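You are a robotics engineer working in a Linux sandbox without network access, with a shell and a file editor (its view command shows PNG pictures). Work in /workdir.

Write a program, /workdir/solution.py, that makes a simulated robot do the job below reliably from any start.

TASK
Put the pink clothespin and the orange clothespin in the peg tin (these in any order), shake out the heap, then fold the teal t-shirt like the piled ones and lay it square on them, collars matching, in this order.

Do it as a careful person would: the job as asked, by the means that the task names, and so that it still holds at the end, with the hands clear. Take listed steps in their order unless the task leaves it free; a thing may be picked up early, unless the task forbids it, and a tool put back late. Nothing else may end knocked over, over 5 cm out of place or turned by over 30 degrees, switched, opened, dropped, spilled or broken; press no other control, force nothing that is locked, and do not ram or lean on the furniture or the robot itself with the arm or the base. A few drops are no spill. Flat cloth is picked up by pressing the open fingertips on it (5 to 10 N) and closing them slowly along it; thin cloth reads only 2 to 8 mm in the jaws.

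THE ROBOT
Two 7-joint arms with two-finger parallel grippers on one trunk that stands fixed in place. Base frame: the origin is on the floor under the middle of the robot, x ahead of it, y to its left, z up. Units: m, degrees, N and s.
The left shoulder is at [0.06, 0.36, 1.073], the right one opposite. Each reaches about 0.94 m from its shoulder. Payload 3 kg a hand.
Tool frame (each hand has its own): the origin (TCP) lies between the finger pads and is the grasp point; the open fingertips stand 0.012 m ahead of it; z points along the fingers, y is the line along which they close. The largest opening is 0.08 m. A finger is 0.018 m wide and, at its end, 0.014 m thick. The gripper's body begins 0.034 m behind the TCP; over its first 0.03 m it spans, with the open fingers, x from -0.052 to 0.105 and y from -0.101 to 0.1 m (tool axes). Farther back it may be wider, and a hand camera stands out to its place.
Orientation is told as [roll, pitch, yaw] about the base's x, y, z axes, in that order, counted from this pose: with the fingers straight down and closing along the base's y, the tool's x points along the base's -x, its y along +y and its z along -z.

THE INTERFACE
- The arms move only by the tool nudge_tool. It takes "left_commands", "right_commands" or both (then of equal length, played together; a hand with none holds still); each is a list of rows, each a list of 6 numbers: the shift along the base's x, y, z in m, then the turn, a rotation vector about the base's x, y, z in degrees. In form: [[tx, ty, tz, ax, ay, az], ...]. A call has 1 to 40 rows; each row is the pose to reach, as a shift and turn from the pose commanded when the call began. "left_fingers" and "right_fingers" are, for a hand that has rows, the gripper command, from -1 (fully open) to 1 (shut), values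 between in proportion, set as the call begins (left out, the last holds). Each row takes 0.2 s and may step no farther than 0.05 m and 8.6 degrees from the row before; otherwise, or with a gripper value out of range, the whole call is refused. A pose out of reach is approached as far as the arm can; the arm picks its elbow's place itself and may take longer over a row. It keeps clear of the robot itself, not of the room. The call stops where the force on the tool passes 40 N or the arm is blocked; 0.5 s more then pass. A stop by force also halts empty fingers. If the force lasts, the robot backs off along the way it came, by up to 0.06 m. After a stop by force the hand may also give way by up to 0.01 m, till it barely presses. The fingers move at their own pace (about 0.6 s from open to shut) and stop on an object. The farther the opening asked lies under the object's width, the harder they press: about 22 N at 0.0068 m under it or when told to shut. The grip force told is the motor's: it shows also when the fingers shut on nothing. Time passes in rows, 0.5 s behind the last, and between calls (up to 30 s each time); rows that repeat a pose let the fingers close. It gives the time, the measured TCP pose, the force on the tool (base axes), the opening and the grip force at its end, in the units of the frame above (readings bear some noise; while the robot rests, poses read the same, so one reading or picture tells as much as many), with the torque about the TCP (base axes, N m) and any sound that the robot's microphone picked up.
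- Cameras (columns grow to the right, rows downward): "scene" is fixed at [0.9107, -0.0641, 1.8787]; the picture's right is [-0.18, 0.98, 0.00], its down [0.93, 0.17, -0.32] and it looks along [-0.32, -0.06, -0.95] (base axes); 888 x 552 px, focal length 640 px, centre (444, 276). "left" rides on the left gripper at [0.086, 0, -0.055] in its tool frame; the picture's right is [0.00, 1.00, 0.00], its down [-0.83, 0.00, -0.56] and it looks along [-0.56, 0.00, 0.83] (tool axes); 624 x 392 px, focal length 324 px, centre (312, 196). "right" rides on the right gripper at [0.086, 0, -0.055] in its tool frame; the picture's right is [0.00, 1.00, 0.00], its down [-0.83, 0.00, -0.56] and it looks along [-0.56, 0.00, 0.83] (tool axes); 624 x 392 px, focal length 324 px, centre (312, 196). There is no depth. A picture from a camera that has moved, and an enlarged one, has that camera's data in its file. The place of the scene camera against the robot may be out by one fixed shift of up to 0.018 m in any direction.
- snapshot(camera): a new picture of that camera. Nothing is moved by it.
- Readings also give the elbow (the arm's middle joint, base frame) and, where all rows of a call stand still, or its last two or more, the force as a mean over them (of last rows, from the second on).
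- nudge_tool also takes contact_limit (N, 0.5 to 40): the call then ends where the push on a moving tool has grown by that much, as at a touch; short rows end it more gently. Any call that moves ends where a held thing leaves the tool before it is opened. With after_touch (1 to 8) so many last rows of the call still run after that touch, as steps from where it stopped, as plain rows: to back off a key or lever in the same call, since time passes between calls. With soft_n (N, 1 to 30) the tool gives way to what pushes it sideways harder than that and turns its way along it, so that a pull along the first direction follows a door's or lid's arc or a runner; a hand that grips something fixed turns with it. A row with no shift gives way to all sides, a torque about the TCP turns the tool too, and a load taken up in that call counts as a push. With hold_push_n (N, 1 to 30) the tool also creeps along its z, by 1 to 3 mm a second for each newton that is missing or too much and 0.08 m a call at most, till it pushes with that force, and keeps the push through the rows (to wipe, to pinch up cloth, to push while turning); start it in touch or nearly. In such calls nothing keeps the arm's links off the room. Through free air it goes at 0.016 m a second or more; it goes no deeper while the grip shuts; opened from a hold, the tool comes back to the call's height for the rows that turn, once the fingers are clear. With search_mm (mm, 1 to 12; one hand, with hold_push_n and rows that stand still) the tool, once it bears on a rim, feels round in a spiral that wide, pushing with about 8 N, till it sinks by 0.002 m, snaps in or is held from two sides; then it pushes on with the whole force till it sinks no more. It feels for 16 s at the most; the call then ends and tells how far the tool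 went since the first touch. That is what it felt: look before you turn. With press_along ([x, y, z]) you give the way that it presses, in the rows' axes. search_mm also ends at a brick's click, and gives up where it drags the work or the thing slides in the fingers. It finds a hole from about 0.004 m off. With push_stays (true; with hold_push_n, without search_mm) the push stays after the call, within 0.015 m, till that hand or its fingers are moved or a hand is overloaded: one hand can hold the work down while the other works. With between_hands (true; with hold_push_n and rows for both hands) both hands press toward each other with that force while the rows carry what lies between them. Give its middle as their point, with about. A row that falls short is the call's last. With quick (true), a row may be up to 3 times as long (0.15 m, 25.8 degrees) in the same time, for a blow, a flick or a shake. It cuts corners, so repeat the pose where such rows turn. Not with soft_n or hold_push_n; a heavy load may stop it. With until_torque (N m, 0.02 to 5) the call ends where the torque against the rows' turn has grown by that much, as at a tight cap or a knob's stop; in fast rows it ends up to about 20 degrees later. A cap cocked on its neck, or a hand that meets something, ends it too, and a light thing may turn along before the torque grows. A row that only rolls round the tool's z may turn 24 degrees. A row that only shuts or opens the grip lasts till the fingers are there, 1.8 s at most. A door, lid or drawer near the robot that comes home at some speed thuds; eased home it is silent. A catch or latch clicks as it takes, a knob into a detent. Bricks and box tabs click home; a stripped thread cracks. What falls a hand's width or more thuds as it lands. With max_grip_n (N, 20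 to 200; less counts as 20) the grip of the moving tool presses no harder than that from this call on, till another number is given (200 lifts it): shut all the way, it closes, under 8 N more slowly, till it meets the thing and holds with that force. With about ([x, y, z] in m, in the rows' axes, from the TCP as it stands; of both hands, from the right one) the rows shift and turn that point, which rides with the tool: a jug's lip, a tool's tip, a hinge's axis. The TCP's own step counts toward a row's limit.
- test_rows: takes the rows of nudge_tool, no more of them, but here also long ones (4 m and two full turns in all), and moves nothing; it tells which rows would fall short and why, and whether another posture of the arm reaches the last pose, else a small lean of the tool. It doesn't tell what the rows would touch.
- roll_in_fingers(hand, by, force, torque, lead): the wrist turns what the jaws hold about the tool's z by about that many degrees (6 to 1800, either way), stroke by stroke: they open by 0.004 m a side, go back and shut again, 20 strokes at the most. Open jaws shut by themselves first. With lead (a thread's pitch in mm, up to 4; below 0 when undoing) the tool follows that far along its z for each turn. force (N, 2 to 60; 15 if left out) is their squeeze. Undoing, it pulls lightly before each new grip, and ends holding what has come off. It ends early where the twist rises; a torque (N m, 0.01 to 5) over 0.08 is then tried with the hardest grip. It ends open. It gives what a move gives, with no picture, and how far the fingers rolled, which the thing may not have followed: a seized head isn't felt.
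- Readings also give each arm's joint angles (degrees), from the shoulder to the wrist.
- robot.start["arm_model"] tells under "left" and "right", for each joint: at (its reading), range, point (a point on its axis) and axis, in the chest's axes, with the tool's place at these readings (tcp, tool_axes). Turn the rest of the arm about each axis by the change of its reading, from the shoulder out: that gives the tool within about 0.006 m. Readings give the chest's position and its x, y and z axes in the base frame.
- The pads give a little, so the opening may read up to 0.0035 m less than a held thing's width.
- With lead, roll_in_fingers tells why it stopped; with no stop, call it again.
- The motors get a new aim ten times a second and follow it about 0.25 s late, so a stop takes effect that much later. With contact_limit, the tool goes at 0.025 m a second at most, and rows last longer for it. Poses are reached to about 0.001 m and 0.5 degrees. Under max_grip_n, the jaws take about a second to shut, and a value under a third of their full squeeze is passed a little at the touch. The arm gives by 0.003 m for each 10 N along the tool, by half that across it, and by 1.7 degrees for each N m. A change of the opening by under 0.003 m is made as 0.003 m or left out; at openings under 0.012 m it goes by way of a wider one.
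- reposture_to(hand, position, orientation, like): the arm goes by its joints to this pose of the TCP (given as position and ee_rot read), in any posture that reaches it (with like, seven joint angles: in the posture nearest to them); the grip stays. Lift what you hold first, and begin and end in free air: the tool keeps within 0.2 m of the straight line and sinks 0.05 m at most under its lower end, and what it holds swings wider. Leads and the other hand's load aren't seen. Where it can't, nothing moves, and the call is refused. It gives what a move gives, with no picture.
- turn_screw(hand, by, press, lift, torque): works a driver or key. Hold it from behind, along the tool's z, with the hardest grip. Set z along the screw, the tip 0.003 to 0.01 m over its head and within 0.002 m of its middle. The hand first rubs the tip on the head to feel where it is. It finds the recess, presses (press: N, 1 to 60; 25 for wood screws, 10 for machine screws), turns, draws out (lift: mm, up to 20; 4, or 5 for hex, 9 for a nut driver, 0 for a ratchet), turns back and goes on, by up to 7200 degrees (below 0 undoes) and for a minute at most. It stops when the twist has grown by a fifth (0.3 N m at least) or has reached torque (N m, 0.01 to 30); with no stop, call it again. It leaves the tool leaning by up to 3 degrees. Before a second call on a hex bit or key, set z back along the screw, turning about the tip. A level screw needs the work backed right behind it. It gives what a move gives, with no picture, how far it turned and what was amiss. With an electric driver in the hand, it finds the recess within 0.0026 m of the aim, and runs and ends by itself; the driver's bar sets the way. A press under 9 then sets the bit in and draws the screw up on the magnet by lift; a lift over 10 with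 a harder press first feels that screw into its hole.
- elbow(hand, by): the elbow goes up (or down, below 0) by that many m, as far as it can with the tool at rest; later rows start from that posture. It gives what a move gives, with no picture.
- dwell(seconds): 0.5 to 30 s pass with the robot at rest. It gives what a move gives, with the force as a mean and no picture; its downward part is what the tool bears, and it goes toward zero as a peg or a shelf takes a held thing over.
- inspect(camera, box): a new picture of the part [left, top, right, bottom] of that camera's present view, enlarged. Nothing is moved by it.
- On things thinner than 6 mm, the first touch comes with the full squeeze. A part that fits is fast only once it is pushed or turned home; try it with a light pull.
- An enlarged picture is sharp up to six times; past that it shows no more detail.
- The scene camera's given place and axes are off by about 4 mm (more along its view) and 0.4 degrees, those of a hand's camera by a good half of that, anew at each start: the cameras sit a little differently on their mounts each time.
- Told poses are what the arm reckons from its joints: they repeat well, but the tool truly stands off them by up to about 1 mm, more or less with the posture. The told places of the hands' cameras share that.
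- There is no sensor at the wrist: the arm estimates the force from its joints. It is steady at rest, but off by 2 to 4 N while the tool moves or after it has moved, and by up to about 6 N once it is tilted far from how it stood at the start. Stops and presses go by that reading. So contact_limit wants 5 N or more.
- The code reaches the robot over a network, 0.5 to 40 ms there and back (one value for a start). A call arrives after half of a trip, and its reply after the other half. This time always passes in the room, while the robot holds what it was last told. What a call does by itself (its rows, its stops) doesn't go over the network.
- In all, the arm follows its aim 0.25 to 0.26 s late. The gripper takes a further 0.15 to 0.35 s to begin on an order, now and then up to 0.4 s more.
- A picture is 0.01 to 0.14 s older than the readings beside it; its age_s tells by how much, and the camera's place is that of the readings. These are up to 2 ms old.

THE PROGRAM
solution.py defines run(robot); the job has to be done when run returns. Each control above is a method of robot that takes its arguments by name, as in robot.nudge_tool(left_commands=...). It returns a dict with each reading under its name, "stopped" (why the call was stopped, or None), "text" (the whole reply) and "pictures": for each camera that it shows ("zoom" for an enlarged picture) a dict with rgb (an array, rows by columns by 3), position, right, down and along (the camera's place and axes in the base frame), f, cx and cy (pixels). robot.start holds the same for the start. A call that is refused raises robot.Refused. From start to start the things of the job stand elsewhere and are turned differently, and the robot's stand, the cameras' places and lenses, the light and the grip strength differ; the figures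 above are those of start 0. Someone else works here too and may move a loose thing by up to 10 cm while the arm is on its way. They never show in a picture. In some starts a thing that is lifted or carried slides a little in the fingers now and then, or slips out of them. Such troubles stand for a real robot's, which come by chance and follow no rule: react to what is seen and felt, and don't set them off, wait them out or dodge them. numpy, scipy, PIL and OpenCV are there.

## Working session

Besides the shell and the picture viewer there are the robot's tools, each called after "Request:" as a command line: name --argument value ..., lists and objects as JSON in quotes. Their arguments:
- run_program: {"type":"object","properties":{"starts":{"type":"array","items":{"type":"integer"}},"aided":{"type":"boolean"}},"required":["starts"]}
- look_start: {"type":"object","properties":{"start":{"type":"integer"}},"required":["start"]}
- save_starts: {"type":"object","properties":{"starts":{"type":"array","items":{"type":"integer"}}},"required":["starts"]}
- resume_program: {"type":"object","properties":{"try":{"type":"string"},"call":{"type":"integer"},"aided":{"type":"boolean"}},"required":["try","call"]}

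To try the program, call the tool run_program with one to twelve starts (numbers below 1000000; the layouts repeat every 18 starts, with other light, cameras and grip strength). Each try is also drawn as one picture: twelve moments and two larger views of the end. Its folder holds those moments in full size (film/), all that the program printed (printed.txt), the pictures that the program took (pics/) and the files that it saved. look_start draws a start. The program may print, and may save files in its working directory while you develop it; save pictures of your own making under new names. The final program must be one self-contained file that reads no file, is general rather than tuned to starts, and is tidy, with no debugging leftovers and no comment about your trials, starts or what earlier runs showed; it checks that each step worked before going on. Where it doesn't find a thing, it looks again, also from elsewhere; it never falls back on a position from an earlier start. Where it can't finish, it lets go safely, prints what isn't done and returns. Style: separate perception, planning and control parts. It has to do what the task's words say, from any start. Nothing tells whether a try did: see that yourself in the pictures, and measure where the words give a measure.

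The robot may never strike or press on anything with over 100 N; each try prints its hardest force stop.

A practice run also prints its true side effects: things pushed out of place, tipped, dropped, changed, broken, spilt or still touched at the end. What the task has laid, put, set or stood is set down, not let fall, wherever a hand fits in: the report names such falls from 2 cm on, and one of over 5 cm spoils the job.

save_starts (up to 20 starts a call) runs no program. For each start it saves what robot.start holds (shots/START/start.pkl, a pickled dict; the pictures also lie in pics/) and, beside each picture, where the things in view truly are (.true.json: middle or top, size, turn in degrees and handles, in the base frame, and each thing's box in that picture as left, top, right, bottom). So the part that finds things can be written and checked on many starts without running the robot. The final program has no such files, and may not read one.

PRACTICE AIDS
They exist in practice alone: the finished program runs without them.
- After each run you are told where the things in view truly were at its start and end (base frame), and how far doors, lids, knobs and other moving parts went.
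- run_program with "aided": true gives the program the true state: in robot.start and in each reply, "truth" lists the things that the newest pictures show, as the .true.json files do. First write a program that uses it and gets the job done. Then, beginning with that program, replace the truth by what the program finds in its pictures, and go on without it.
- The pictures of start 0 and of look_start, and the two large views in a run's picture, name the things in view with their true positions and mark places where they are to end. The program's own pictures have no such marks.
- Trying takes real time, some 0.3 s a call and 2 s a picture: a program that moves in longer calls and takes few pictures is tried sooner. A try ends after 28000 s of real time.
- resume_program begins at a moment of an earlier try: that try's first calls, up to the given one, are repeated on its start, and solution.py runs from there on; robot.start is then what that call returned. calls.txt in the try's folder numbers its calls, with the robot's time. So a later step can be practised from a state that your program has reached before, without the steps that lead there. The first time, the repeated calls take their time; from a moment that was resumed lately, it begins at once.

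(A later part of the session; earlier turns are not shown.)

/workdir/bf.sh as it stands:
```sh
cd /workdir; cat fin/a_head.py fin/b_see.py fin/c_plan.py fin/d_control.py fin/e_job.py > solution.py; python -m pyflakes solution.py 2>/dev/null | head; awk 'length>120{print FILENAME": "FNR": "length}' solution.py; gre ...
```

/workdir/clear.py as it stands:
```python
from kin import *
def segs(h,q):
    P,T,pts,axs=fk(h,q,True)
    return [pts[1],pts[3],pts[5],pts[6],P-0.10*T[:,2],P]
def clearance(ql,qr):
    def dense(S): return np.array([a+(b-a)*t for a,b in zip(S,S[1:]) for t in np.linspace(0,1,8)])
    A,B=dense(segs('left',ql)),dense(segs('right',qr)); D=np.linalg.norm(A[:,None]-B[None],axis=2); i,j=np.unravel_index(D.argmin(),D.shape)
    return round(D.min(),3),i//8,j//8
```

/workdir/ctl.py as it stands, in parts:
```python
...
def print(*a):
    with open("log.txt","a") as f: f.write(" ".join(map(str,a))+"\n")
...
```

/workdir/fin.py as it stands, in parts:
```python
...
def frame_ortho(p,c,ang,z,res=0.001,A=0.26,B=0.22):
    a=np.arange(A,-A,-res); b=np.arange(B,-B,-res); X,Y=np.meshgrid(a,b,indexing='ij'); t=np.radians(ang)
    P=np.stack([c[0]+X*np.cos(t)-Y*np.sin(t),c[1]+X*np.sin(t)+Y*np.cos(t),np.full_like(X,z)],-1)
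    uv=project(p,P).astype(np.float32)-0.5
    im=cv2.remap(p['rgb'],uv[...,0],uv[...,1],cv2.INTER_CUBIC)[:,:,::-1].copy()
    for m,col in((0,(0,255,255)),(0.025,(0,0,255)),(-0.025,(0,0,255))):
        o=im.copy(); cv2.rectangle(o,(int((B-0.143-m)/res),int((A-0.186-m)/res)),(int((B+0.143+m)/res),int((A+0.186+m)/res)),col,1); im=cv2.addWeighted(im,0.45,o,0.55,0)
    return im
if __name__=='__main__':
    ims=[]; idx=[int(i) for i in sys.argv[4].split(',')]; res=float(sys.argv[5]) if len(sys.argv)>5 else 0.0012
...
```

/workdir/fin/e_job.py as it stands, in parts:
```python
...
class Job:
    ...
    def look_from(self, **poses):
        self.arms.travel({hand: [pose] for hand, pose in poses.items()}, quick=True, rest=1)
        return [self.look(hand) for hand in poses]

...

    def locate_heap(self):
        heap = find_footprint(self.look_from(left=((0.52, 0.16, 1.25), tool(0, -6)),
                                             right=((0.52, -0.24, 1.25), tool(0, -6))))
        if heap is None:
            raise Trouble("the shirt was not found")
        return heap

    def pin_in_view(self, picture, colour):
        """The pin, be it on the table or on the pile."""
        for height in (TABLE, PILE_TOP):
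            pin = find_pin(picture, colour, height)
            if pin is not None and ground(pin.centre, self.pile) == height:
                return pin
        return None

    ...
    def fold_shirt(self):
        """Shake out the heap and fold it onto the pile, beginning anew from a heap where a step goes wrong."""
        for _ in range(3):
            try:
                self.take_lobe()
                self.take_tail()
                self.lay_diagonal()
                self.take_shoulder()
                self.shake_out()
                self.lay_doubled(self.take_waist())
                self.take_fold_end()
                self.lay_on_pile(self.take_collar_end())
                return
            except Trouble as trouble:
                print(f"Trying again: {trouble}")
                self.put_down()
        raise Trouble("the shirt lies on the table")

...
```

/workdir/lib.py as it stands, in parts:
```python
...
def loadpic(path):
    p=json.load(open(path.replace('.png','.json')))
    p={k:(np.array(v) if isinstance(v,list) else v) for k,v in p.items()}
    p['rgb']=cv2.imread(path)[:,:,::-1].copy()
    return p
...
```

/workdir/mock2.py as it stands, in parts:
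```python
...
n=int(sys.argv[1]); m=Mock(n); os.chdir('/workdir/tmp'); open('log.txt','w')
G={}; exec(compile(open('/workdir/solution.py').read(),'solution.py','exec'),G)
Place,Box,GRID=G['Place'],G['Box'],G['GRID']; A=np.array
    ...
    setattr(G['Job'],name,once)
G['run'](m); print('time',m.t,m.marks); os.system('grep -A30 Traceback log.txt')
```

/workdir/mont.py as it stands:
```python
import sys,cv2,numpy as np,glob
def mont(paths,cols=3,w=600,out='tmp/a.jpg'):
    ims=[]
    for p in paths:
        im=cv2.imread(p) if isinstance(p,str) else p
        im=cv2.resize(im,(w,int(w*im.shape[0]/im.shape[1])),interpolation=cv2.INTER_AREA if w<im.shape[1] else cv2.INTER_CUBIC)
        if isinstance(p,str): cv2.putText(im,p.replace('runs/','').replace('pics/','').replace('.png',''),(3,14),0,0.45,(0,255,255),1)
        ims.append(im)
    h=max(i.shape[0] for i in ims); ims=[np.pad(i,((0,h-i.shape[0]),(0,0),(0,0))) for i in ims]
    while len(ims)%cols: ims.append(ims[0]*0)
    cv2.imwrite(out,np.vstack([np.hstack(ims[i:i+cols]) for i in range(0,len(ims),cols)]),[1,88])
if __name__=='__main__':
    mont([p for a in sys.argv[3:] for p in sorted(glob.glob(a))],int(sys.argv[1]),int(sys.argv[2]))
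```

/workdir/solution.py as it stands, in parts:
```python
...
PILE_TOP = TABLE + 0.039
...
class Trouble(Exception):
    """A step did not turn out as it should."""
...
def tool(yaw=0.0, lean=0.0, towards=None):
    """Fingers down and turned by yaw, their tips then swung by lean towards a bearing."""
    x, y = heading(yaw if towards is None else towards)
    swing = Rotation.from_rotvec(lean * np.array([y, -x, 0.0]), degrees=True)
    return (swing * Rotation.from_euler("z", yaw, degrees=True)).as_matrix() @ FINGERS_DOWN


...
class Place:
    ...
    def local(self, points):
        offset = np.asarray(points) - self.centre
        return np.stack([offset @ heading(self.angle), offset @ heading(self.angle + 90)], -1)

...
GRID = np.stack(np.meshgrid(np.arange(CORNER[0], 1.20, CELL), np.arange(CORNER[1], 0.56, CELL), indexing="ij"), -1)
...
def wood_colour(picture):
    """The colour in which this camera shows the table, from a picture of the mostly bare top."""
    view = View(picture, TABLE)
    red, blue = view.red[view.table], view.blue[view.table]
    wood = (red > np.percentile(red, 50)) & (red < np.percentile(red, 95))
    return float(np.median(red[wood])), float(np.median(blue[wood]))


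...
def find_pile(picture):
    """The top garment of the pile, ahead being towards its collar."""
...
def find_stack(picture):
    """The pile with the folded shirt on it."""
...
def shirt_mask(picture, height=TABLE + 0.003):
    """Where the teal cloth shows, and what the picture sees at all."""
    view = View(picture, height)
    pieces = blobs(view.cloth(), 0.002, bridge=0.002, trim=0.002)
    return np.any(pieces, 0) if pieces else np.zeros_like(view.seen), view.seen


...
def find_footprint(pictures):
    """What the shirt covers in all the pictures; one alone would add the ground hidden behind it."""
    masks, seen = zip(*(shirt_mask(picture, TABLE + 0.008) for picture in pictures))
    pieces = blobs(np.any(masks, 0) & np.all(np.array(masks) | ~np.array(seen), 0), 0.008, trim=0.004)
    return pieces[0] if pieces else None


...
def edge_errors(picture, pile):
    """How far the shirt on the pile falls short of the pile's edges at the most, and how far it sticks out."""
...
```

```bash
cd /workdir && sed -e "s/^G\['run'\](m)/if '-d' in sys.argv: G['DEEPER_PINCH']=0.029\nif '-w' in sys.argv:\n    g0=G['Arms'].gap\n    G['Arms'].gap=lambda a,h:(0.0085 if g0(a,h)==0.0065 and 'take_collar_end' in stack() else g0(a,h))\nG['run'](m)/" mock2.py > mock3.py; (python mock3.py 1 -d -w -o " 0.008,0.02,8" 2>&1 | cut -c1-150 | grep -v 'repost\|take_waist' | tail -8; echo; python mock3.py 3 -d -o " 0.012,-0.008,3" 2>&1 | cut -c1-150 | grep -v 'repost\|take_waist' | tail -8; echo; python mock3.py 4 -t take_tail 2>&1 | cut -c1-150 | grep -v 'repost\|take_waist' | tail -12) ; sed -n '925,1010p' solution.py
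```

```text
call 55 slide_pile:902 bring_pile:912 right short 0.000 dq 36 [ 0.417 -0.461  0.93 ] [ 20. -22. -42. 162. -17.  34. -51.]
call 57 slide_pile:897 bring_pile:912 right short 0.000 dq 35 [ 0.425 -0.453  0.792] [  30.   17.  -34.  155.   63.   15. -109.]
call 61 slide_pile:902 bring_pile:912 right short 0.000 dq 36 [ 0.453 -0.496  0.93 ] [ 33. -16. -57. 154. -15.  34. -56.]
   clearance press:649 pinch:942 (np.float64(0.182), np.int64(2), np.int64(1))
   clearance lay_doubled:1079 fold_shirt:1149 (np.float64(0.187), np.int64(2), np.int64(1))
call 116 let_go:958 take_fold_end:1102 right short 0.000 dq 33 [ 0.445 -0.308  0.911] [-14. -14.  26. 165.  18.  16. -91.]
   clearance lay_on_pile:1134 fold_shirt:1151 (np.float64(0.176), np.int64(2), np.int64(1))
time 251.09999999999988 {'put_pins_in_tin': 0, 'slide_pile': 59, 'take_lobe': 82, 'take_tail': 101, 'lay_diagonal': 110, 'take_shoulder': 121, 'shake_

call 55 slide_pile:902 bring_pile:912 right short 0.000 dq 33 [ 0.417 -0.461  0.93 ] [ 18. -21. -39. 162. -15.  33. -53.]
call 57 slide_pile:897 bring_pile:912 right short 0.000 dq 32 [ 0.425 -0.453  0.792] [  27.   16.  -31.  155.   61.   15. -108.]
call 61 slide_pile:902 bring_pile:912 right short 0.000 dq 33 [ 0.453 -0.496  0.93 ] [ 31. -15. -54. 154. -13.  34. -57.]
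   clearance press:649 pinch:942 (np.float64(0.182), np.int64(2), np.int64(1))
   clearance lay_doubled:1079 fold_shirt:1149 (np.float64(0.187), np.int64(2), np.int64(1))
call 116 let_go:958 take_fold_end:1102 right short 0.000 dq 33 [ 0.445 -0.308  0.911] [-14. -14.  26. 165.  18.  16. -91.]
time 244.29999999999987 {'put_pins_in_tin': 0, 'slide_pile': 59, 'take_lobe': 82, 'take_tail': 101, 'lay_diagonal': 110, 'take_shoulder': 121, 'shake_

call 55 slide_pile:902 bring_pile:912 right short 0.000 dq 32 [ 0.417 -0.461  0.93 ] [ 15. -21. -36. 162. -13.  33. -54.]
call 57 slide_pile:897 bring_pile:912 right short 0.000 dq 29 [ 0.425 -0.453  0.792] [  24.   15.  -28.  155.   59.   14. -107.]
call 61 slide_pile:902 bring_pile:912 right short 0.000 dq 30 [ 0.453 -0.496  0.93 ] [ 28. -15. -51. 154. -11.  33. -59.]
Trying again: injected
   clearance press:649 pinch:942 (np.float64(0.182), np.int64(2), np.int64(1))
   clearance lay_doubled:1079 fold_shirt:1149 (np.float64(0.187), np.int64(2), np.int64(1))
call 134 let_go:958 take_fold_end:1102 right short 0.000 dq 33 [ 0.445 -0.308  0.911] [-14. -14.  26. 165.  18.  16. -91.]
   clearance lay_on_pile:1134 fold_shirt:1151 (np.float64(0.188), np.int64(2), np.int64(1))
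time 280.09999999999997 {'put_pins_in_tin': 0, 'slide_pile': 56, 'take_lobe': 79, 'take_tail': 94, 'lay_diagonal': 146, 'take_shoulder': 156, 'shake_o

    def return_pile(self):
        if self.pile_home:
            self.bring_pile(self.pile_home, 0.037, 10, find_stack)

    # Handling cloth

    def pinch(self, hand, point, yaw, gap, lean=0, thickness=ONE_PLY):
        """Press the open fingertips on the cloth and close them slowly along it, wider apart if too little comes.

        Gives how many tries that took.
        """
        arms, spot = self.arms, at(point, ground(point, self.pile))
        rotation = pinching(hand, spot, yaw, lean)
        start = spot - (0.032 + ground(point, self.pile, 0.025) - spot[2]) * rotation[:, 2]
        arms.travel({hand: [(start + [0, 0, 0.07], rotation), (start, rotation)]}, {hand: gap}, max_grip_n=200)
        for tries, enough in enumerate((thickness, thickness, 0.7 * thickness), 1):
            arms.press(hand, 8)
            if arms.position(hand)[2] < TABLE + FINGERTIP + 0.0016:     # on the bare top the fingertips would scrape
                arms.travel({hand: [(arms.aim[hand][0] + [0, 0, 0.004], None)]})
            for _ in range(4):
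                if not arms.stay([hand], 7, {hand: 0}, max_grip_n=20) and arms.gap(hand) < 0.012:
                    break
            if arms.holds_cloth(hand, enough):
                arms.stay([hand], max_grip_n=200)
                return tries
            gap += 0.01
            arms.stay([hand], 4, {hand: gap}, max_grip_n=200)
            arms.travel({hand: [(start, rotation)]})
        raise Trouble("the cloth did not come into the fingers")

    def let_go(self, hands, gap=0.04, lift=0.1):
        self.arms.set_gap(hands, gap)
        self.arms.travel({hand: [(self.arms.position(hand) + [0, 0, lift], None)] for hand in hands})

    def check_hold(self):
        if not all(self.arms.holds_cloth(hand) for hand in HANDS):
            raise Trouble("the shirt slipped out of the fingers")

    def stretch(self, most):
        """Draw the hands that far apart, or till the cloth is taut; gives how far apart they are then."""
        arms = self.arms
        apart = (arms.aim[LEFT][0] - arms.aim[RIGHT][0]) / arms.spread() * (most - arms.spread()) / 2
        arms.move({LEFT: [(arms.aim[LEFT][0] + apart, None)], RIGHT: [(arms.aim[RIGHT][0] - apart, None)]},
                  contact_limit=5)
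        self.check_hold()
        return arms.spread()

    def put_down(self):
        """Lay what the hands have of the shirt on the table, the part held last sticking out of the heap."""
        arms = self.arms
        keeper = next((hand for hand in (RIGHT, LEFT) if arms.holds_cloth(hand)), None)
        free = [hand for hand in HANDS if hand != keeper]
        arms.set_gap(free, 0.05, max_grip_n=200)
        self.rise()
        for hand in free:
            arms.reposture(hand, PARKED[hand], PARKED_POSTURE)
        if keeper:
            places = [at(arms.position(keeper), 1.25), (0.68, -0.04, 1.55), (0.68, -0.06, 0.90), (0.69, 0.09, 0.79)]
            arms.move({keeper: [swinging(keeper, place, -30 if keeper == LEFT else 60) for place in places]})
            self.let_go([keeper], 0.05)
            arms.reposture(keeper, PARKED[keeper], PARKED_POSTURE)

    # Shaking out the heap

    def take_lobe(self):
        """Lift the heap by the part that sticks out farthest, and shake it loose."""
        arms = self.arms
        heap = self.locate_heap()
        middle = GRID[heap].mean(0)
        lobe = find_tip(heap, lambda points: np.linalg.norm(points - middle, axis=1) - out_of_reach(LEFT, points))
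        yaw = np.clip(nearest_turn(bearing(lobe.centre - middle) - 62, -65), -205, 75)
        arms.travel({RIGHT: [((0.56, -0.40, 1.1), tool(70))], LEFT: [(at(lobe.centre, 1.0), tool(yaw / 2))]},
                    quick=True)
        self.pinch(LEFT, lobe.point(0.018), yaw, 0.045)
        top = leaning(LEFT, (0.67, -0.05, 1.6), -30, 88)
        arms.travel({LEFT: [(at(arms.position(LEFT), 0.95), tool(yaw + (-30 - yaw) / 3)),
                            leaning(LEFT, (0.68, -0.01, 1.2), -30, 45), top]})
        arms.travel({LEFT: [(top[0] + [0, 0, bob], None) for bob in (-0.04, 0.03, -0.04, 0.03, 0, 0)]}, quick=True)

    def take_tail(self):
        """Trail the lowest corner on the table and take it with the right hand."""
        arms = self.arms
        arms.travel({LEFT: [((0.67, -0.05, 1.53), None), leaning(LEFT, (0.64, 0.17, 1.40), -15, 70)],
                     RIGHT: [(None, None), ((0.61, -0.22, 1.03), tool(85))]}, rest=1)
        tail, _ = self.search("the shirt's lowest corner", find_tail, RIGHT,
```

```bash
cd /workdir && python - <<'E'
p='fin/e_job.py'; s=open(p).read()
a=s[s.index("    def locate_heap(self):"):s.index("    def pin_in_view")]
b='''    def locate_heap(self):
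        for x, z in ((0.52, 1.25), (0.45, 1.38)):
            pictures = self.look_from(left=((x, 0.16, z), tool(0, -6)), right=((x, -0.24, z), tool(0, -6)))
            heap = find_footprint(pictures)
            if heap is not None:
                return heap
        raise Trouble("the shirt was not found")

'''
s=s.replace(a,b)
a='''where a step goes wrong."""
        for _ in range(3):'''
assert a in s
s=s.replace(a,a.replace('3','2'))
open(p,'w').write(s)
E
sh bf.sh; python mock3.py 5 2>&1 | tail -1 | cut -c1-100; sed -n '1,30p' solution.py; tail -60 solution.py; cp -r fin old/fin030
```

```text
time 237.49999999999991 {'put_pins_in_tin': 0, 'slide_pile': 56, 'take_lobe': 79, 'take_tail': 94, '
"""Put two clothespins in the peg tin, shake out a t-shirt, fold it and lay it on the pile.

The shirt is flung out by one side, doubled across its waist, then lifted along a side and laid on the pile
with both sides going under. The pile is turned for that time, so that both hands reach along it.

Lengths are in metres, angles in degrees, and places in the robot's base frame.
"""
from dataclasses import dataclass

import cv2
import numpy as np
from scipy import ndimage, optimize, stats
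from scipy.spatial.transform import Rotation

LEFT, RIGHT = "left", "right"
HANDS = (LEFT, RIGHT)
SHOULDER = {LEFT: np.array([0.06, 0.36]), RIGHT: np.array([0.06, -0.36])}
TABLE = 0.75                # height of the table top
PILE_TOP = TABLE + 0.039
PILE_LENGTH, PILE_WIDTH = 0.372, 0.286
TIN_RIM = TABLE + 0.035
FINGERTIP = 0.012           # the fingertips stand this far ahead of the tool's origin
ONE_PLY, TWO_PLIES, FOUR_PLIES = 0.001, 0.0037, 0.0059      # the least that the jaws read on pinched cloth
PLEAT = 0.008               # from this reading on, more than four plies have come into the jaws


class Trouble(Exception):
    """A step did not turn out as it should."""


        span = float(np.linalg.norm(end - start))
        lift = ((Place(start, bearing(end - start)), 0.92), (Place(np.array([0.53, -0.14]), -25), 1.29),
                (Place(pile.point(FOLD_END, 0.12), pile.angle), 1.29))
        arms.travel(both([line_hold(line, z, span - 0.008, yaws) for line, z in lift]))
        stages = to_and_fro(pile, span + 0.008, yaws, deeper)
        arms.travel(both(stages[:1]), rest=2)
        self.check_hold()
        arms.travel(both(stages[1:]), step=0.035)
        arms.set_gap(HANDS, 0.03)
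        arms.travel({hand: [(arms.position(hand) + at(ahead * heading(pile.angle), up), None) for up in (0.012, 0.14)]
                     for hand, ahead in zip(HANDS, (-0.02, 0.0))})
        arms.travel({LEFT: [LEFT_ASIDE], RIGHT: [((0.65, -0.45, 1.15), tool(20))]}, quick=True)

    def fold_shirt(self):
        """Shake out the heap and fold it onto the pile, beginning anew from a heap where a step goes wrong."""
        for _ in range(2):
            try:
                self.take_lobe()
                self.take_tail()
                self.lay_diagonal()
                self.take_shoulder()
                self.shake_out()
                self.lay_doubled(self.take_waist())
                self.take_fold_end()
                self.lay_on_pile(self.take_collar_end())
                return
            except Trouble as trouble:
                print(f"Trying again: {trouble}")
                self.put_down()
        raise Trouble("the shirt lies on the table")

    def check_fold(self):
        picture, = self.look_from(right=((0.48, -0.44, 1.25), tool(0, -4)))
        short, over = edge_errors(picture, self.pile)
        if short > 0.025 or over > 0.015:
            raise Trouble(f"its edges lie up to {100 * max(short, over):.1f} cm off those of the pile")

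    def pat_folds(self):
        """Pat down the folds along both sides, and see that the pile has stayed in its place."""
        arms = self.arms
        arms.travel({LEFT: [LEFT_ASIDE]}, quick=True)
        for high, low, touching in pats(self.pile):
            position = arms.position(RIGHT)
            arms.travel({RIGHT: [(at(position, max(position[2], high[0][2])), None), high, low]}, {RIGHT: 0.045})
            arms.move({RIGHT: [touching]}, contact_limit=8)
        self.rise()
        if not self.locate_pile(self.pile.centre, find_stack).near(self.pile_home, 0.05, 15):
            raise Trouble("the pile has moved")


def run(robot):
    job = Job(robot)
    if not job.attempt(job.put_pins_in_tin, "putting the pins in the tin, shaking out the heap and folding the shirt"):
        return
    folded = (job.attempt(job.turn_pile, "shaking out the heap and folding the shirt")
              and job.attempt(job.fold_shirt, "folding the shirt onto the pile"))
    if folded:
        job.attempt(job.check_fold, "laying the shirt square on the pile")
    if job.attempt(job.return_pile, "sliding the pile back to its place") and folded:
        job.attempt(job.pat_folds, "patting the shirt flat")
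```

Request:
run_program --starts '[54,55,58,59,60,62,63,64,65,67,69,71]'

```text
start 54: the program ran to its end; ended at 373 s after 217 calls; force stops 2, the hardest at 40 N; side effects: none; picture: runs/030_start54/film.png
truly, at the start (base frame, m): pink clothespin middle [0.677, -0.593, 0.758], turned -98.0 degrees; peg tin inside top [0.658, 0.321, 0.754], turned -101.0 degrees; orange clothespin middle [0.78, -0.57, 0.758], turned -90.0 degrees; teal t-shirt middle [0.724, 0.005, 0.791], its own corners (two of the hem, then the upper outer ends) [[0.629, -0.008, 0.759], [0.732, 0.027, 0.751], [0.638, -0.102, 0.758], [0.649, 0.069, 0.751]], the middle of its top edge [0.83, -0.029, 0.754], 12% lying open; peg tin middle [0.658, 0.321, 0.767], turned -101.0 degrees; folded beige t-shirt middle [0.765, -0.399, 0.779], turned -87.0 degrees; folded grey t-shirt middle [0.77, -0.405, 0.759], turned -90.0 degrees
truly, at the end (base frame, m): pink clothespin middle [0.657, 0.342, 0.762], turned -100.0 degrees; peg tin inside top [0.658, 0.321, 0.754], turned -101.0 degrees; orange clothespin middle [0.652, 0.299, 0.762], turned -101.0 degrees; teal t-shirt middle [0.725, -0.423, 0.8], its own corners (two of the hem, then the upper outer ends) [[0.858, -0.413, 0.791], [0.88, -0.485, 0.792], [0.778, -0.379, 0.79], [0.752, -0.468, 0.806]], the middle of its top edge [0.905, -0.431, 0.791], 28% lying open; peg tin middle [0.658, 0.321, 0.767], turned -101.0 degrees

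start 55: the program ran to its end; ended at 332 s after 188 calls; force stops 0; side effects: none; picture: runs/030_start55/film.png
truly, at the start (base frame, m): pink clothespin middle [0.633, -0.588, 0.758], turned -103.0 degrees; peg tin inside top [0.631, 0.297, 0.754], turned -87.0 degrees; orange clothespin middle [0.757, -0.592, 0.758], turned -94.0 degrees; teal t-shirt middle [0.724, 0.005, 0.791], its own corners (two of the hem, then the upper outer ends) [[0.629, -0.008, 0.759], [0.732, 0.027, 0.751], [0.638, -0.102, 0.758], [0.649, 0.069, 0.751]], the middle of its top edge [0.83, -0.029, 0.754], 12% lying open; folded beige t-shirt middle [0.765, -0.399, 0.779], turned -87.0 degrees; folded grey t-shirt middle [0.77, -0.405, 0.759], turned -90.0 degrees
truly, at the end (base frame, m): pink clothespin middle [0.627, 0.273, 0.762], turned -88.0 degrees; peg tin inside top [0.631, 0.297, 0.754], turned -87.0 degrees; orange clothespin middle [0.628, 0.316, 0.762], turned -84.0 degrees; teal t-shirt middle [0.735, -0.408, 0.8], its own corners (two of the hem, then the upper outer ends) [[0.877, -0.311, 0.801], [0.824, -0.383, 0.794], [0.812, -0.341, 0.79], [0.763, -0.457, 0.802]], the middle of its top edge [0.924, -0.378, 0.791], 30% lying open; peg tin middle [0.631, 0.297, 0.767], turned -87.0 degrees

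start 58: the program ran to its end; ended at 331 s after 203 calls; force stops 0; side effects: none; picture: runs/030_start58/film.png
truly, at the start (base frame, m): pink clothespin middle [0.643, -0.592, 0.758], turned -82.0 degrees; peg tin inside top [0.682, 0.314, 0.754], turned -106.0 degrees; orange clothespin middle [0.74, -0.591, 0.758], turned -93.0 degrees; teal t-shirt middle [0.736, -0.025, 0.791], its own corners (two of the hem, then the upper outer ends) [[0.831, -0.012, 0.759], [0.728, -0.047, 0.751], [0.822, 0.082, 0.758], [0.811, -0.089, 0.751]], the middle of its top edge [0.63, 0.009, 0.754], 12% lying open; peg tin middle [0.682, 0.314, 0.767], turned -106.0 degrees; folded beige t-shirt middle [0.76, -0.366, 0.779], turned -88.0 degrees; folded grey t-shirt middle [0.766, -0.373, 0.759], turned -91.0 degrees
truly, at the end (base frame, m): pink clothespin middle [0.684, 0.334, 0.762], turned -105.0 degrees; peg tin inside top [0.682, 0.314, 0.754], turned -106.0 degrees; orange clothespin middle [0.676, 0.289, 0.762], turned -104.0 degrees; teal t-shirt middle [0.714, -0.373, 0.801], its own corners (two of the hem, then the upper outer ends) [[0.871, -0.313, 0.798], [0.834, -0.345, 0.793], [0.747, -0.33, 0.795], [0.754, -0.411, 0.799]], the middle of its top edge [0.893, -0.368, 0.791], 27% lying open; peg tin middle [0.682, 0.314, 0.767], turned -106.0 degrees

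start 59: the program ran to its end; ended at 362 s after 224 calls; force stops 0; side effects: none; picture: runs/030_start59/film.png
truly, at the start (base frame, m): pink clothespin middle [0.664, -0.587, 0.758], turned -85.0 degrees; peg tin inside top [0.679, 0.298, 0.754], turned -84.0 degrees; orange clothespin middle [0.772, -0.595, 0.758], turned -84.0 degrees; teal t-shirt middle [0.736, -0.025, 0.791], its own corners (two of the hem, then the upper outer ends) [[0.831, -0.012, 0.759], [0.728, -0.047, 0.751], [0.822, 0.082, 0.758], [0.811, -0.089, 0.751]], the middle of its top edge [0.63, 0.009, 0.754], 12% lying open; folded beige t-shirt middle [0.765, -0.399, 0.779], turned -87.0 degrees; folded grey t-shirt middle [0.77, -0.405, 0.759], turned -90.0 degrees; peg tin middle [0.679, 0.298, 0.767], turned -84.0 degrees
truly, at the end (base frame, m): pink clothespin middle [0.672, 0.276, 0.762], turned -86.0 degrees; peg tin inside top [0.679, 0.298, 0.754], turned -84.0 degrees; orange clothespin middle [0.673, 0.313, 0.762], turned -85.0 degrees; teal t-shirt middle [0.747, -0.407, 0.8], its own corners (two of the hem, then the upper outer ends) [[0.88, -0.342, 0.803], [0.896, -0.415, 0.794], [0.775, -0.362, 0.79], [0.777, -0.457, 0.802]], the middle of its top edge [0.932, -0.382, 0.791], 29% lying open; peg tin middle [0.679, 0.298, 0.767], turned -84.0 degrees
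Trying again: the orange pin was missed

start 60: the program ran to its end; ended at 361 s after 216 calls; force stops 0; side effects: none; picture: runs/030_start60/film.png
truly, at the start (base frame, m): pink clothespin middle [0.677, -0.592, 0.758], turned -96.0 degrees; peg tin inside top [0.672, 0.308, 0.754], turned -85.0 degrees; orange clothespin middle [0.78, -0.57, 0.758], turned -90.0 degrees; teal t-shirt middle [0.736, -0.025, 0.791], its own corners (two of the hem, then the upper outer ends) [[0.831, -0.012, 0.759], [0.728, -0.047, 0.751], [0.822, 0.082, 0.758], [0.811, -0.089, 0.751]], the middle of its top edge [0.63, 0.009, 0.754], 12% lying open; peg tin middle [0.672, 0.308, 0.767], turned -85.0 degrees
truly, at the end (base frame, m): pink clothespin middle [0.667, 0.285, 0.762], turned -84.0 degrees; peg tin inside top [0.672, 0.308, 0.754], turned -85.0 degrees; orange clothespin middle [0.668, 0.32, 0.762], turned -88.0 degrees; teal t-shirt middle [0.736, -0.403, 0.801], its own corners (two of the hem, then the upper outer ends) [[0.889, -0.296, 0.796], [0.841, -0.365, 0.791], [0.794, -0.364, 0.79], [0.755, -0.449, 0.805]], the middle of its top edge [0.913, -0.377, 0.794], 28% lying open; peg tin middle [0.672, 0.308, 0.767], turned -85.0 degrees

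start 62: the program ran to its end; ended at 340 s after 189 calls; force stops 0; side effects: none; picture: runs/030_start62/film.png
truly, at the start (base frame, m): pink clothespin middle [0.657, -0.573, 0.758], turned -93.0 degrees; peg tin inside top [0.678, 0.317, 0.754], turned -120.0 degrees; orange clothespin middle [0.774, -0.589, 0.758], turned -88.0 degrees; teal t-shirt middle [0.736, -0.025, 0.791], its own corners (two of the hem, then the upper outer ends) [[0.831, -0.012, 0.759], [0.728, -0.047, 0.751], [0.822, 0.082, 0.758], [0.811, -0.089, 0.751]], the middle of its top edge [0.63, 0.009, 0.754], 12% lying open; peg tin middle [0.678, 0.317, 0.767], turned -120.0 degrees
truly, at the end (base frame, m): pink clothespin middle [0.682, 0.336, 0.762], turned -121.0 degrees; peg tin inside top [0.678, 0.317, 0.754], turned -120.0 degrees; orange clothespin middle [0.668, 0.296, 0.762], turned -118.0 degrees; teal t-shirt middle [0.744, -0.404, 0.8], its own corners (two of the hem, then the upper outer ends) [[0.88, -0.335, 0.8], [0.867, -0.378, 0.8], [0.812, -0.374, 0.79], [0.764, -0.447, 0.804]], the middle of its top edge [0.924, -0.399, 0.791], 28% lying open; peg tin middle [0.678, 0.317, 0.767], turned -120.0 degrees

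start 63: the program ran to its end; ended at 348 s after 200 calls; force stops 0; side effects: none; picture: runs/030_start63/film.png
truly, at the start (base frame, m): pink clothespin middle [0.673, -0.58, 0.758], turned -90.0 degrees; peg tin inside top [0.645, 0.303, 0.754], turned -101.0 degrees; orange clothespin middle [0.775, -0.579, 0.758], turned -86.0 degrees; teal t-shirt middle [0.724, 0.005, 0.791], its own corners (two of the hem, then the upper outer ends) [[0.629, -0.008, 0.759], [0.732, 0.027, 0.751], [0.638, -0.102, 0.758], [0.649, 0.069, 0.751]], the middle of its top edge [0.83, -0.029, 0.754], 12% lying open
truly, at the end (base frame, m): pink clothespin middle [0.645, 0.325, 0.762], turned -102.0 degrees; peg tin inside top [0.645, 0.303, 0.754], turned -101.0 degrees; orange clothespin middle [0.641, 0.282, 0.762], turned -101.0 degrees; teal t-shirt middle [0.713, -0.393, 0.8], its own corners (two of the hem, then the upper outer ends) [[0.856, -0.324, 0.796], [0.845, -0.389, 0.795], [0.774, -0.375, 0.79], [0.735, -0.44, 0.807]], the middle of its top edge [0.891, -0.356, 0.791], 28% lying open; peg tin middle [0.645, 0.303, 0.767], turned -101.0 degrees
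Trying again: the orange pin was missed
Not done: laying the shirt square on the pile (its edges lie up to 2.6 cm off those of the pile)

start 64: the program ran to its end; ended at 344 s after 208 calls; force stops 0; side effects: none; picture: runs/030_start64/film.png
truly, at the start (base frame, m): pink clothespin middle [0.66, -0.587, 0.758], turned -76.0 degrees; peg tin inside top [0.654, 0.312, 0.754], turned -109.0 degrees; orange clothespin middle [0.774, -0.576, 0.758], turned -84.0 degrees; teal t-shirt middle [0.736, -0.025, 0.791], its own corners (two of the hem, then the upper outer ends) [[0.831, -0.012, 0.759], [0.728, -0.047, 0.751], [0.822, 0.082, 0.758], [0.811, -0.089, 0.751]], the middle of its top edge [0.63, 0.009, 0.754], 12% lying open; peg tin middle [0.654, 0.312, 0.767], turned -109.0 degrees; folded beige t-shirt middle [0.765, -0.399, 0.779], turned -87.0 degrees; folded grey t-shirt middle [0.77, -0.405, 0.759], turned -90.0 degrees
truly, at the end (base frame, m): pink clothespin middle [0.657, 0.333, 0.762], turned -111.0 degrees; peg tin inside top [0.654, 0.312, 0.754], turned -109.0 degrees; orange clothespin middle [0.647, 0.291, 0.762], turned -110.0 degrees; teal t-shirt middle [0.725, -0.407, 0.8], its own corners (two of the hem, then the upper outer ends) [[0.873, -0.331, 0.796], [0.859, -0.392, 0.794], [0.764, -0.354, 0.79], [0.75, -0.437, 0.806]], the middle of its top edge [0.903, -0.39, 0.791], 29% lying open; peg tin middle [0.654, 0.312, 0.767], turned -109.0 degrees

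start 65: the program ran to its end; ended at 343 s after 198 calls; force stops 0; side effects: none; picture: runs/030_start65/film.png
truly, at the start (base frame, m): pink clothespin middle [0.682, -0.598, 0.758], turned -90.0 degrees; peg tin inside top [0.684, 0.337, 0.754], turned -84.0 degrees; orange clothespin middle [0.774, -0.59, 0.758], turned -86.0 degrees; teal t-shirt middle [0.736, -0.025, 0.791], its own corners (two of the hem, then the upper outer ends) [[0.831, -0.012, 0.759], [0.728, -0.047, 0.751], [0.822, 0.082, 0.758], [0.811, -0.089, 0.751]], the middle of its top edge [0.63, 0.009, 0.754], 12% lying open
truly, at the end (base frame, m): pink clothespin middle [0.681, 0.316, 0.762], turned -84.0 degrees; peg tin inside top [0.684, 0.337, 0.754], turned -84.0 degrees; orange clothespin middle [0.678, 0.358, 0.762], turned -83.0 degrees; teal t-shirt middle [0.75, -0.407, 0.802], its own corners (two of the hem, then the upper outer ends) [[0.901, -0.354, 0.791], [0.879, -0.382, 0.791], [0.797, -0.381, 0.79], [0.778, -0.458, 0.801]], the middle of its top edge [0.925, -0.388, 0.792], 28% lying open
Not done: laying the shirt square on the pile (its edges lie up to 2.7 cm off those of the pile)

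start 67: the program ran to its end; ended at 319 s after 196 calls; force stops 0; side effects: none; picture: runs/030_start67/film.png
truly, at the start (base frame, m): pink clothespin middle [0.658, -0.577, 0.758], turned -90.0 degrees; peg tin inside top [0.657, 0.295, 0.754], turned -120.0 degrees; orange clothespin middle [0.763, -0.59, 0.758], turned -82.0 degrees; teal t-shirt middle [0.736, -0.025, 0.791], its own corners (two of the hem, then the upper outer ends) [[0.831, -0.012, 0.759], [0.728, -0.047, 0.751], [0.822, 0.082, 0.758], [0.811, -0.089, 0.751]], the middle of its top edge [0.63, 0.009, 0.754], 12% lying open; peg tin middle [0.657, 0.295, 0.767], turned -120.0 degrees
truly, at the end (base frame, m): pink clothespin middle [0.662, 0.315, 0.762], turned -118.0 degrees; peg tin inside top [0.657, 0.295, 0.754], turned -120.0 degrees; orange clothespin middle [0.644, 0.275, 0.762], turned -119.0 degrees; teal t-shirt middle [0.742, -0.396, 0.8], its own corners (two of the hem, then the upper outer ends) [[0.866, -0.368, 0.791], [0.876, -0.422, 0.799], [0.782, -0.344, 0.79], [0.789, -0.427, 0.805]], the middle of its top edge [0.927, -0.381, 0.791], 29% lying open; peg tin middle [0.657, 0.295, 0.767], turned -120.0 degrees

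start 69: the program ran to its end; ended at 332 s after 201 calls; force stops 0; side effects: none; picture: runs/030_start69/film.png
truly, at the start (base frame, m): pink clothespin middle [0.673, -0.593, 0.758], turned -97.0 degrees; peg tin inside top [0.655, 0.338, 0.754], turned -92.0 degrees; orange clothespin middle [0.778, -0.58, 0.758], turned -100.0 degrees; teal t-shirt middle [0.736, -0.025, 0.791], its own corners (two of the hem, then the upper outer ends) [[0.831, -0.012, 0.759], [0.728, -0.047, 0.751], [0.822, 0.082, 0.758], [0.811, -0.089, 0.751]], the middle of its top edge [0.63, 0.009, 0.754], 12% lying open; folded beige t-shirt middle [0.765, -0.399, 0.779], turned -87.0 degrees; folded grey t-shirt middle [0.77, -0.405, 0.759], turned -90.0 degrees
truly, at the end (base frame, m): pink clothespin middle [0.65, 0.317, 0.762], turned -92.0 degrees; peg tin inside top [0.655, 0.338, 0.754], turned -92.0 degrees; orange clothespin middle [0.649, 0.358, 0.762], turned -90.0 degrees; teal t-shirt middle [0.729, -0.403, 0.801], its own corners (two of the hem, then the upper outer ends) [[0.847, -0.349, 0.793], [0.855, -0.413, 0.798], [0.785, -0.359, 0.79], [0.777, -0.453, 0.803]], the middle of its top edge [0.918, -0.383, 0.791], 29% lying open; peg tin middle [0.655, 0.338, 0.767], turned -92.0 degrees
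Trying again: the pink pin was missed

start 71: the program ran to its end; ended at 360 s after 212 calls; force stops 0; side effects: none; picture: runs/030_start71/film.png
truly, at the start (base frame, m): pink clothespin middle [0.649, -0.581, 0.758], turned -94.0 degrees; peg tin inside top [0.642, 0.323, 0.754], turned -105.0 degrees; orange clothespin middle [0.771, -0.591, 0.758], turned -98.0 degrees; teal t-shirt middle [0.736, -0.025, 0.791], its own corners (two of the hem, then the upper outer ends) [[0.831, -0.012, 0.759], [0.728, -0.047, 0.751], [0.822, 0.082, 0.758], [0.811, -0.089, 0.751]], the middle of its top edge [0.63, 0.009, 0.754], 12% lying open; peg tin middle [0.642, 0.323, 0.767], turned -105.0 degrees
truly, at the end (base frame, m): pink clothespin middle [0.642, 0.343, 0.762], turned -105.0 degrees; peg tin inside top [0.642, 0.323, 0.754], turned -105.0 degrees; orange clothespin middle [0.634, 0.302, 0.762], turned -105.0 degrees; teal t-shirt middle [0.742, -0.395, 0.8], its own corners (two of the hem, then the upper outer ends) [[0.897, -0.316, 0.796], [0.862, -0.373, 0.793], [0.793, -0.347, 0.79], [0.756, -0.451, 0.806]], the middle of its top edge [0.927, -0.36, 0.791], 29% lying open; peg tin middle [0.642, 0.323, 0.767], turned -105.0 degrees
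```

```bash
cd /workdir && cat sol.py && cat > ev.py <<'E'
"""evaluate unaided runs from their pictures: ev.py runglob"""
import sys,glob,re,json,cv2,numpy as np
from lib import loadpic
from fin import frame_ortho
from mont import mont
G={}; exec(open('/workdir/solution.py').read(),G); globals().update({k:v for k,v in G.items() if not k.startswith('__') and k not in('run',)})
def load(f,wood):
    p=dict(loadpic(f)); p['wood']=wood; return p
def analyse(r):
    fs=[f for f in sorted(glob.glob(r+'/pics/*_right.png')) if '/000' not in f]
    J=[json.load(open(f[:-4]+'.json')) for f in fs]
    wood=wood_colour(loadpic(fs[0]))
    k=[i for i,j in enumerate(J) if np.linalg.norm(np.array(j['position'])-[0.398,-0.441,1.309])<0.012]
    heap=[i for i,j in enumerate(J) if np.linalg.norm(np.array(j['position'])-np.array(J[0]['position']))<0.005]
    if not k: return None
    piles=[find_pile(load(fs[i],wood)) for i in range(1,heap[1]) if J[i]['position'][2]>1.3]
    piles=[p for p in piles if p]
    return fs,wood,k[-1],piles
if __name__=='__main__':
    A=[];B=[]
    for r in sorted(glob.glob('runs/'+sys.argv[1]),key=lambda r:int(re.findall(r'\d+',r)[-1])):
        a=analyse(r)
        if not a: print(r,'no fold'); continue
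        fs,wood,k,piles=a; P=piles[-1]; pic=load(fs[k],wood)
        m,_=shirt_mask(pic,PILE_TOP+0.006); q=P.local(GRID[m])
        def side(a0,a1): s=q[(q[:,0]>a0)&(q[:,0]<a1)]; return s[:,1].max(),s[:,1].min()
        def end(l0,l1): s=q[(q[:,1]>l0)&(q[:,1]<l1)]; return s[:,0].min(),s[:,0].max()
        mm=lambda v:(np.array(v)*1000).round().astype(int).tolist()
        last=load(fs[-1],wood); S=find_stack(last)
        print(r[5:].ljust(12),'err',mm(edge_errors(pic,P)),'far',mm(side(0.08,0.11)),'mid',mm(side(-0.02,0.02)),'near',mm(side(-0.16,-0.13)),'Lend',mm(end(0.1,0.115)),'M',mm(end(-0.02,0.02)),'Rend',mm(end(-0.115,-0.1)),'| turned',mm(P.centre),round(P.angle),'home off',S and mm(S.centre-piles[0].centre))
        im=frame_ortho(pic,P.centre,P.angle,0.797,0.001); cv2.putText(im,r[5:],(3,12),0,0.45,(0,255,255),1); A.append(im)
        S=S or piles[0]
        im=frame_ortho(last,S.centre,S.angle,0.797,0.001); cv2.putText(im,r[5:]+' end',(3,12),0,0.45,(0,255,255),1); B.append(im)
    import os
    mont(A,4,A[0].shape[1]); os.replace('tmp/a.jpg','tmp/a1.jpg'); mont(B,4,B[0].shape[1]); os.replace('tmp/a.jpg','tmp/a2.jpg')
E
python ev.py '030_*'
```

```text
"""the solution's parts as a module, for offline tests"""
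import numpy as np
def note(*a): pass
exec(compile(''.join(open('/workdir/src/'+f).read() for f in ('a_head.py','b_see.py','c_plan.py')),'parts','exec'))
from lib import loadpic
from data import pics
import functools,glob as _g
@functools.lru_cache(None)
def _wood(run,cam):
    f=[f for f in sorted(_g.glob(f'{run}/pics/*_{cam}.png')) if '/000_' not in f or cam=='scene'][0]
    return wood_colour(_prep(f))
def _prep(f):
    p=loadpic(f)
    if 'scene' not in f: p['last_row']=p['cy']+p['f']*((0.009-0.086)*-0.83+(0.012+0.055)*-0.56)/((0.009-0.086)*-0.56+(0.012+0.055)*0.83)
    return p
def pic(f):
    p=_prep(f); p['wood']=_wood(f.split('/pics')[0],f.split('_')[-1][:-4]); return p
030_start54  err [15, 4] far [141, -141] mid [140, -144] near [147, -136] Lend [-182, 157] M [-179, 160] Rend [-173, 167] | turned [663, -433] -39 home off [-20, -22]
030_start55  err [14, 1] far [135, -139] mid [136, -142] near [139, -136] Lend [-179, 169] M [-181, 173] Rend [-180, 184] | turned [662, -421] -36 home off [-6, -5]
030_start58  err [19, 6] far [131, -135] mid [139, -136] near [142, -132] Lend [-186, 152] M [-190, 145] Rend [-189, 153] | turned [661, -423] -39 home off [-19, -2]
030_start59  err [15, 6] far [132, -140] mid [140, -147] near [141, -143] Lend [-186, 157] M [-175, 155] Rend [-179, 157] | turned [663, -433] -40 home off [4, -1]
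030_start60  err [16, 4] far [134, -128] mid [137, -134] near [147, -136] Lend [-180, 150] M [-179, 150] Rend [-183, 159] | turned [666, -435] -40 home off [0, -4]
030_start62  err [12, 0] far [131, -137] mid [133, -139] near [142, -132] Lend [-183, 155] M [-177, 154] Rend [-180, 171] | turned [664, -426] -37 home off [7, -2]
030_start63  err [23, 2] far [142, -133] mid [139, -138] near [141, -125] Lend [-187, 157] M [-179, 159] Rend [-173, 165] | turned [656, -425] -40 home off [-20, 0]
030_start64  err [11, 13] far [140, -140] mid [145, -144] near [156, -139] Lend [-184, 153] M [-186, 153] Rend [-187, 162] | turned [663, -420] -37 home off [-13, -2]
030_start65  err [27, 4] far [134, -144] mid [136, -146] near [139, -124] Lend [-183, 164] M [-181, 162] Rend [-183, 171] | turned [657, -418] -37 home off [3, -5]
030_start67  err [14, 11] far [141, -139] mid [146, -138] near [154, -140] Lend [-189, 165] M [-186, 156] Rend [-182, 157] | turned [660, -421] -36 home off [4, 10]
030_start69  err [22, 3] far [142, -137] mid [141, -139] near [144, -140] Lend [-184, 170] M [-181, 167] Rend [-164, 175] | turned [665, -428] -39 home off [-12, 3]
030_start71  err [10, 6] far [142, -137] mid [142, -140] near [149, -138] Lend [-187, 153] M [-183, 158] Rend [-184, 159] | turned [668, -429] -39 home off [4, 8]
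```

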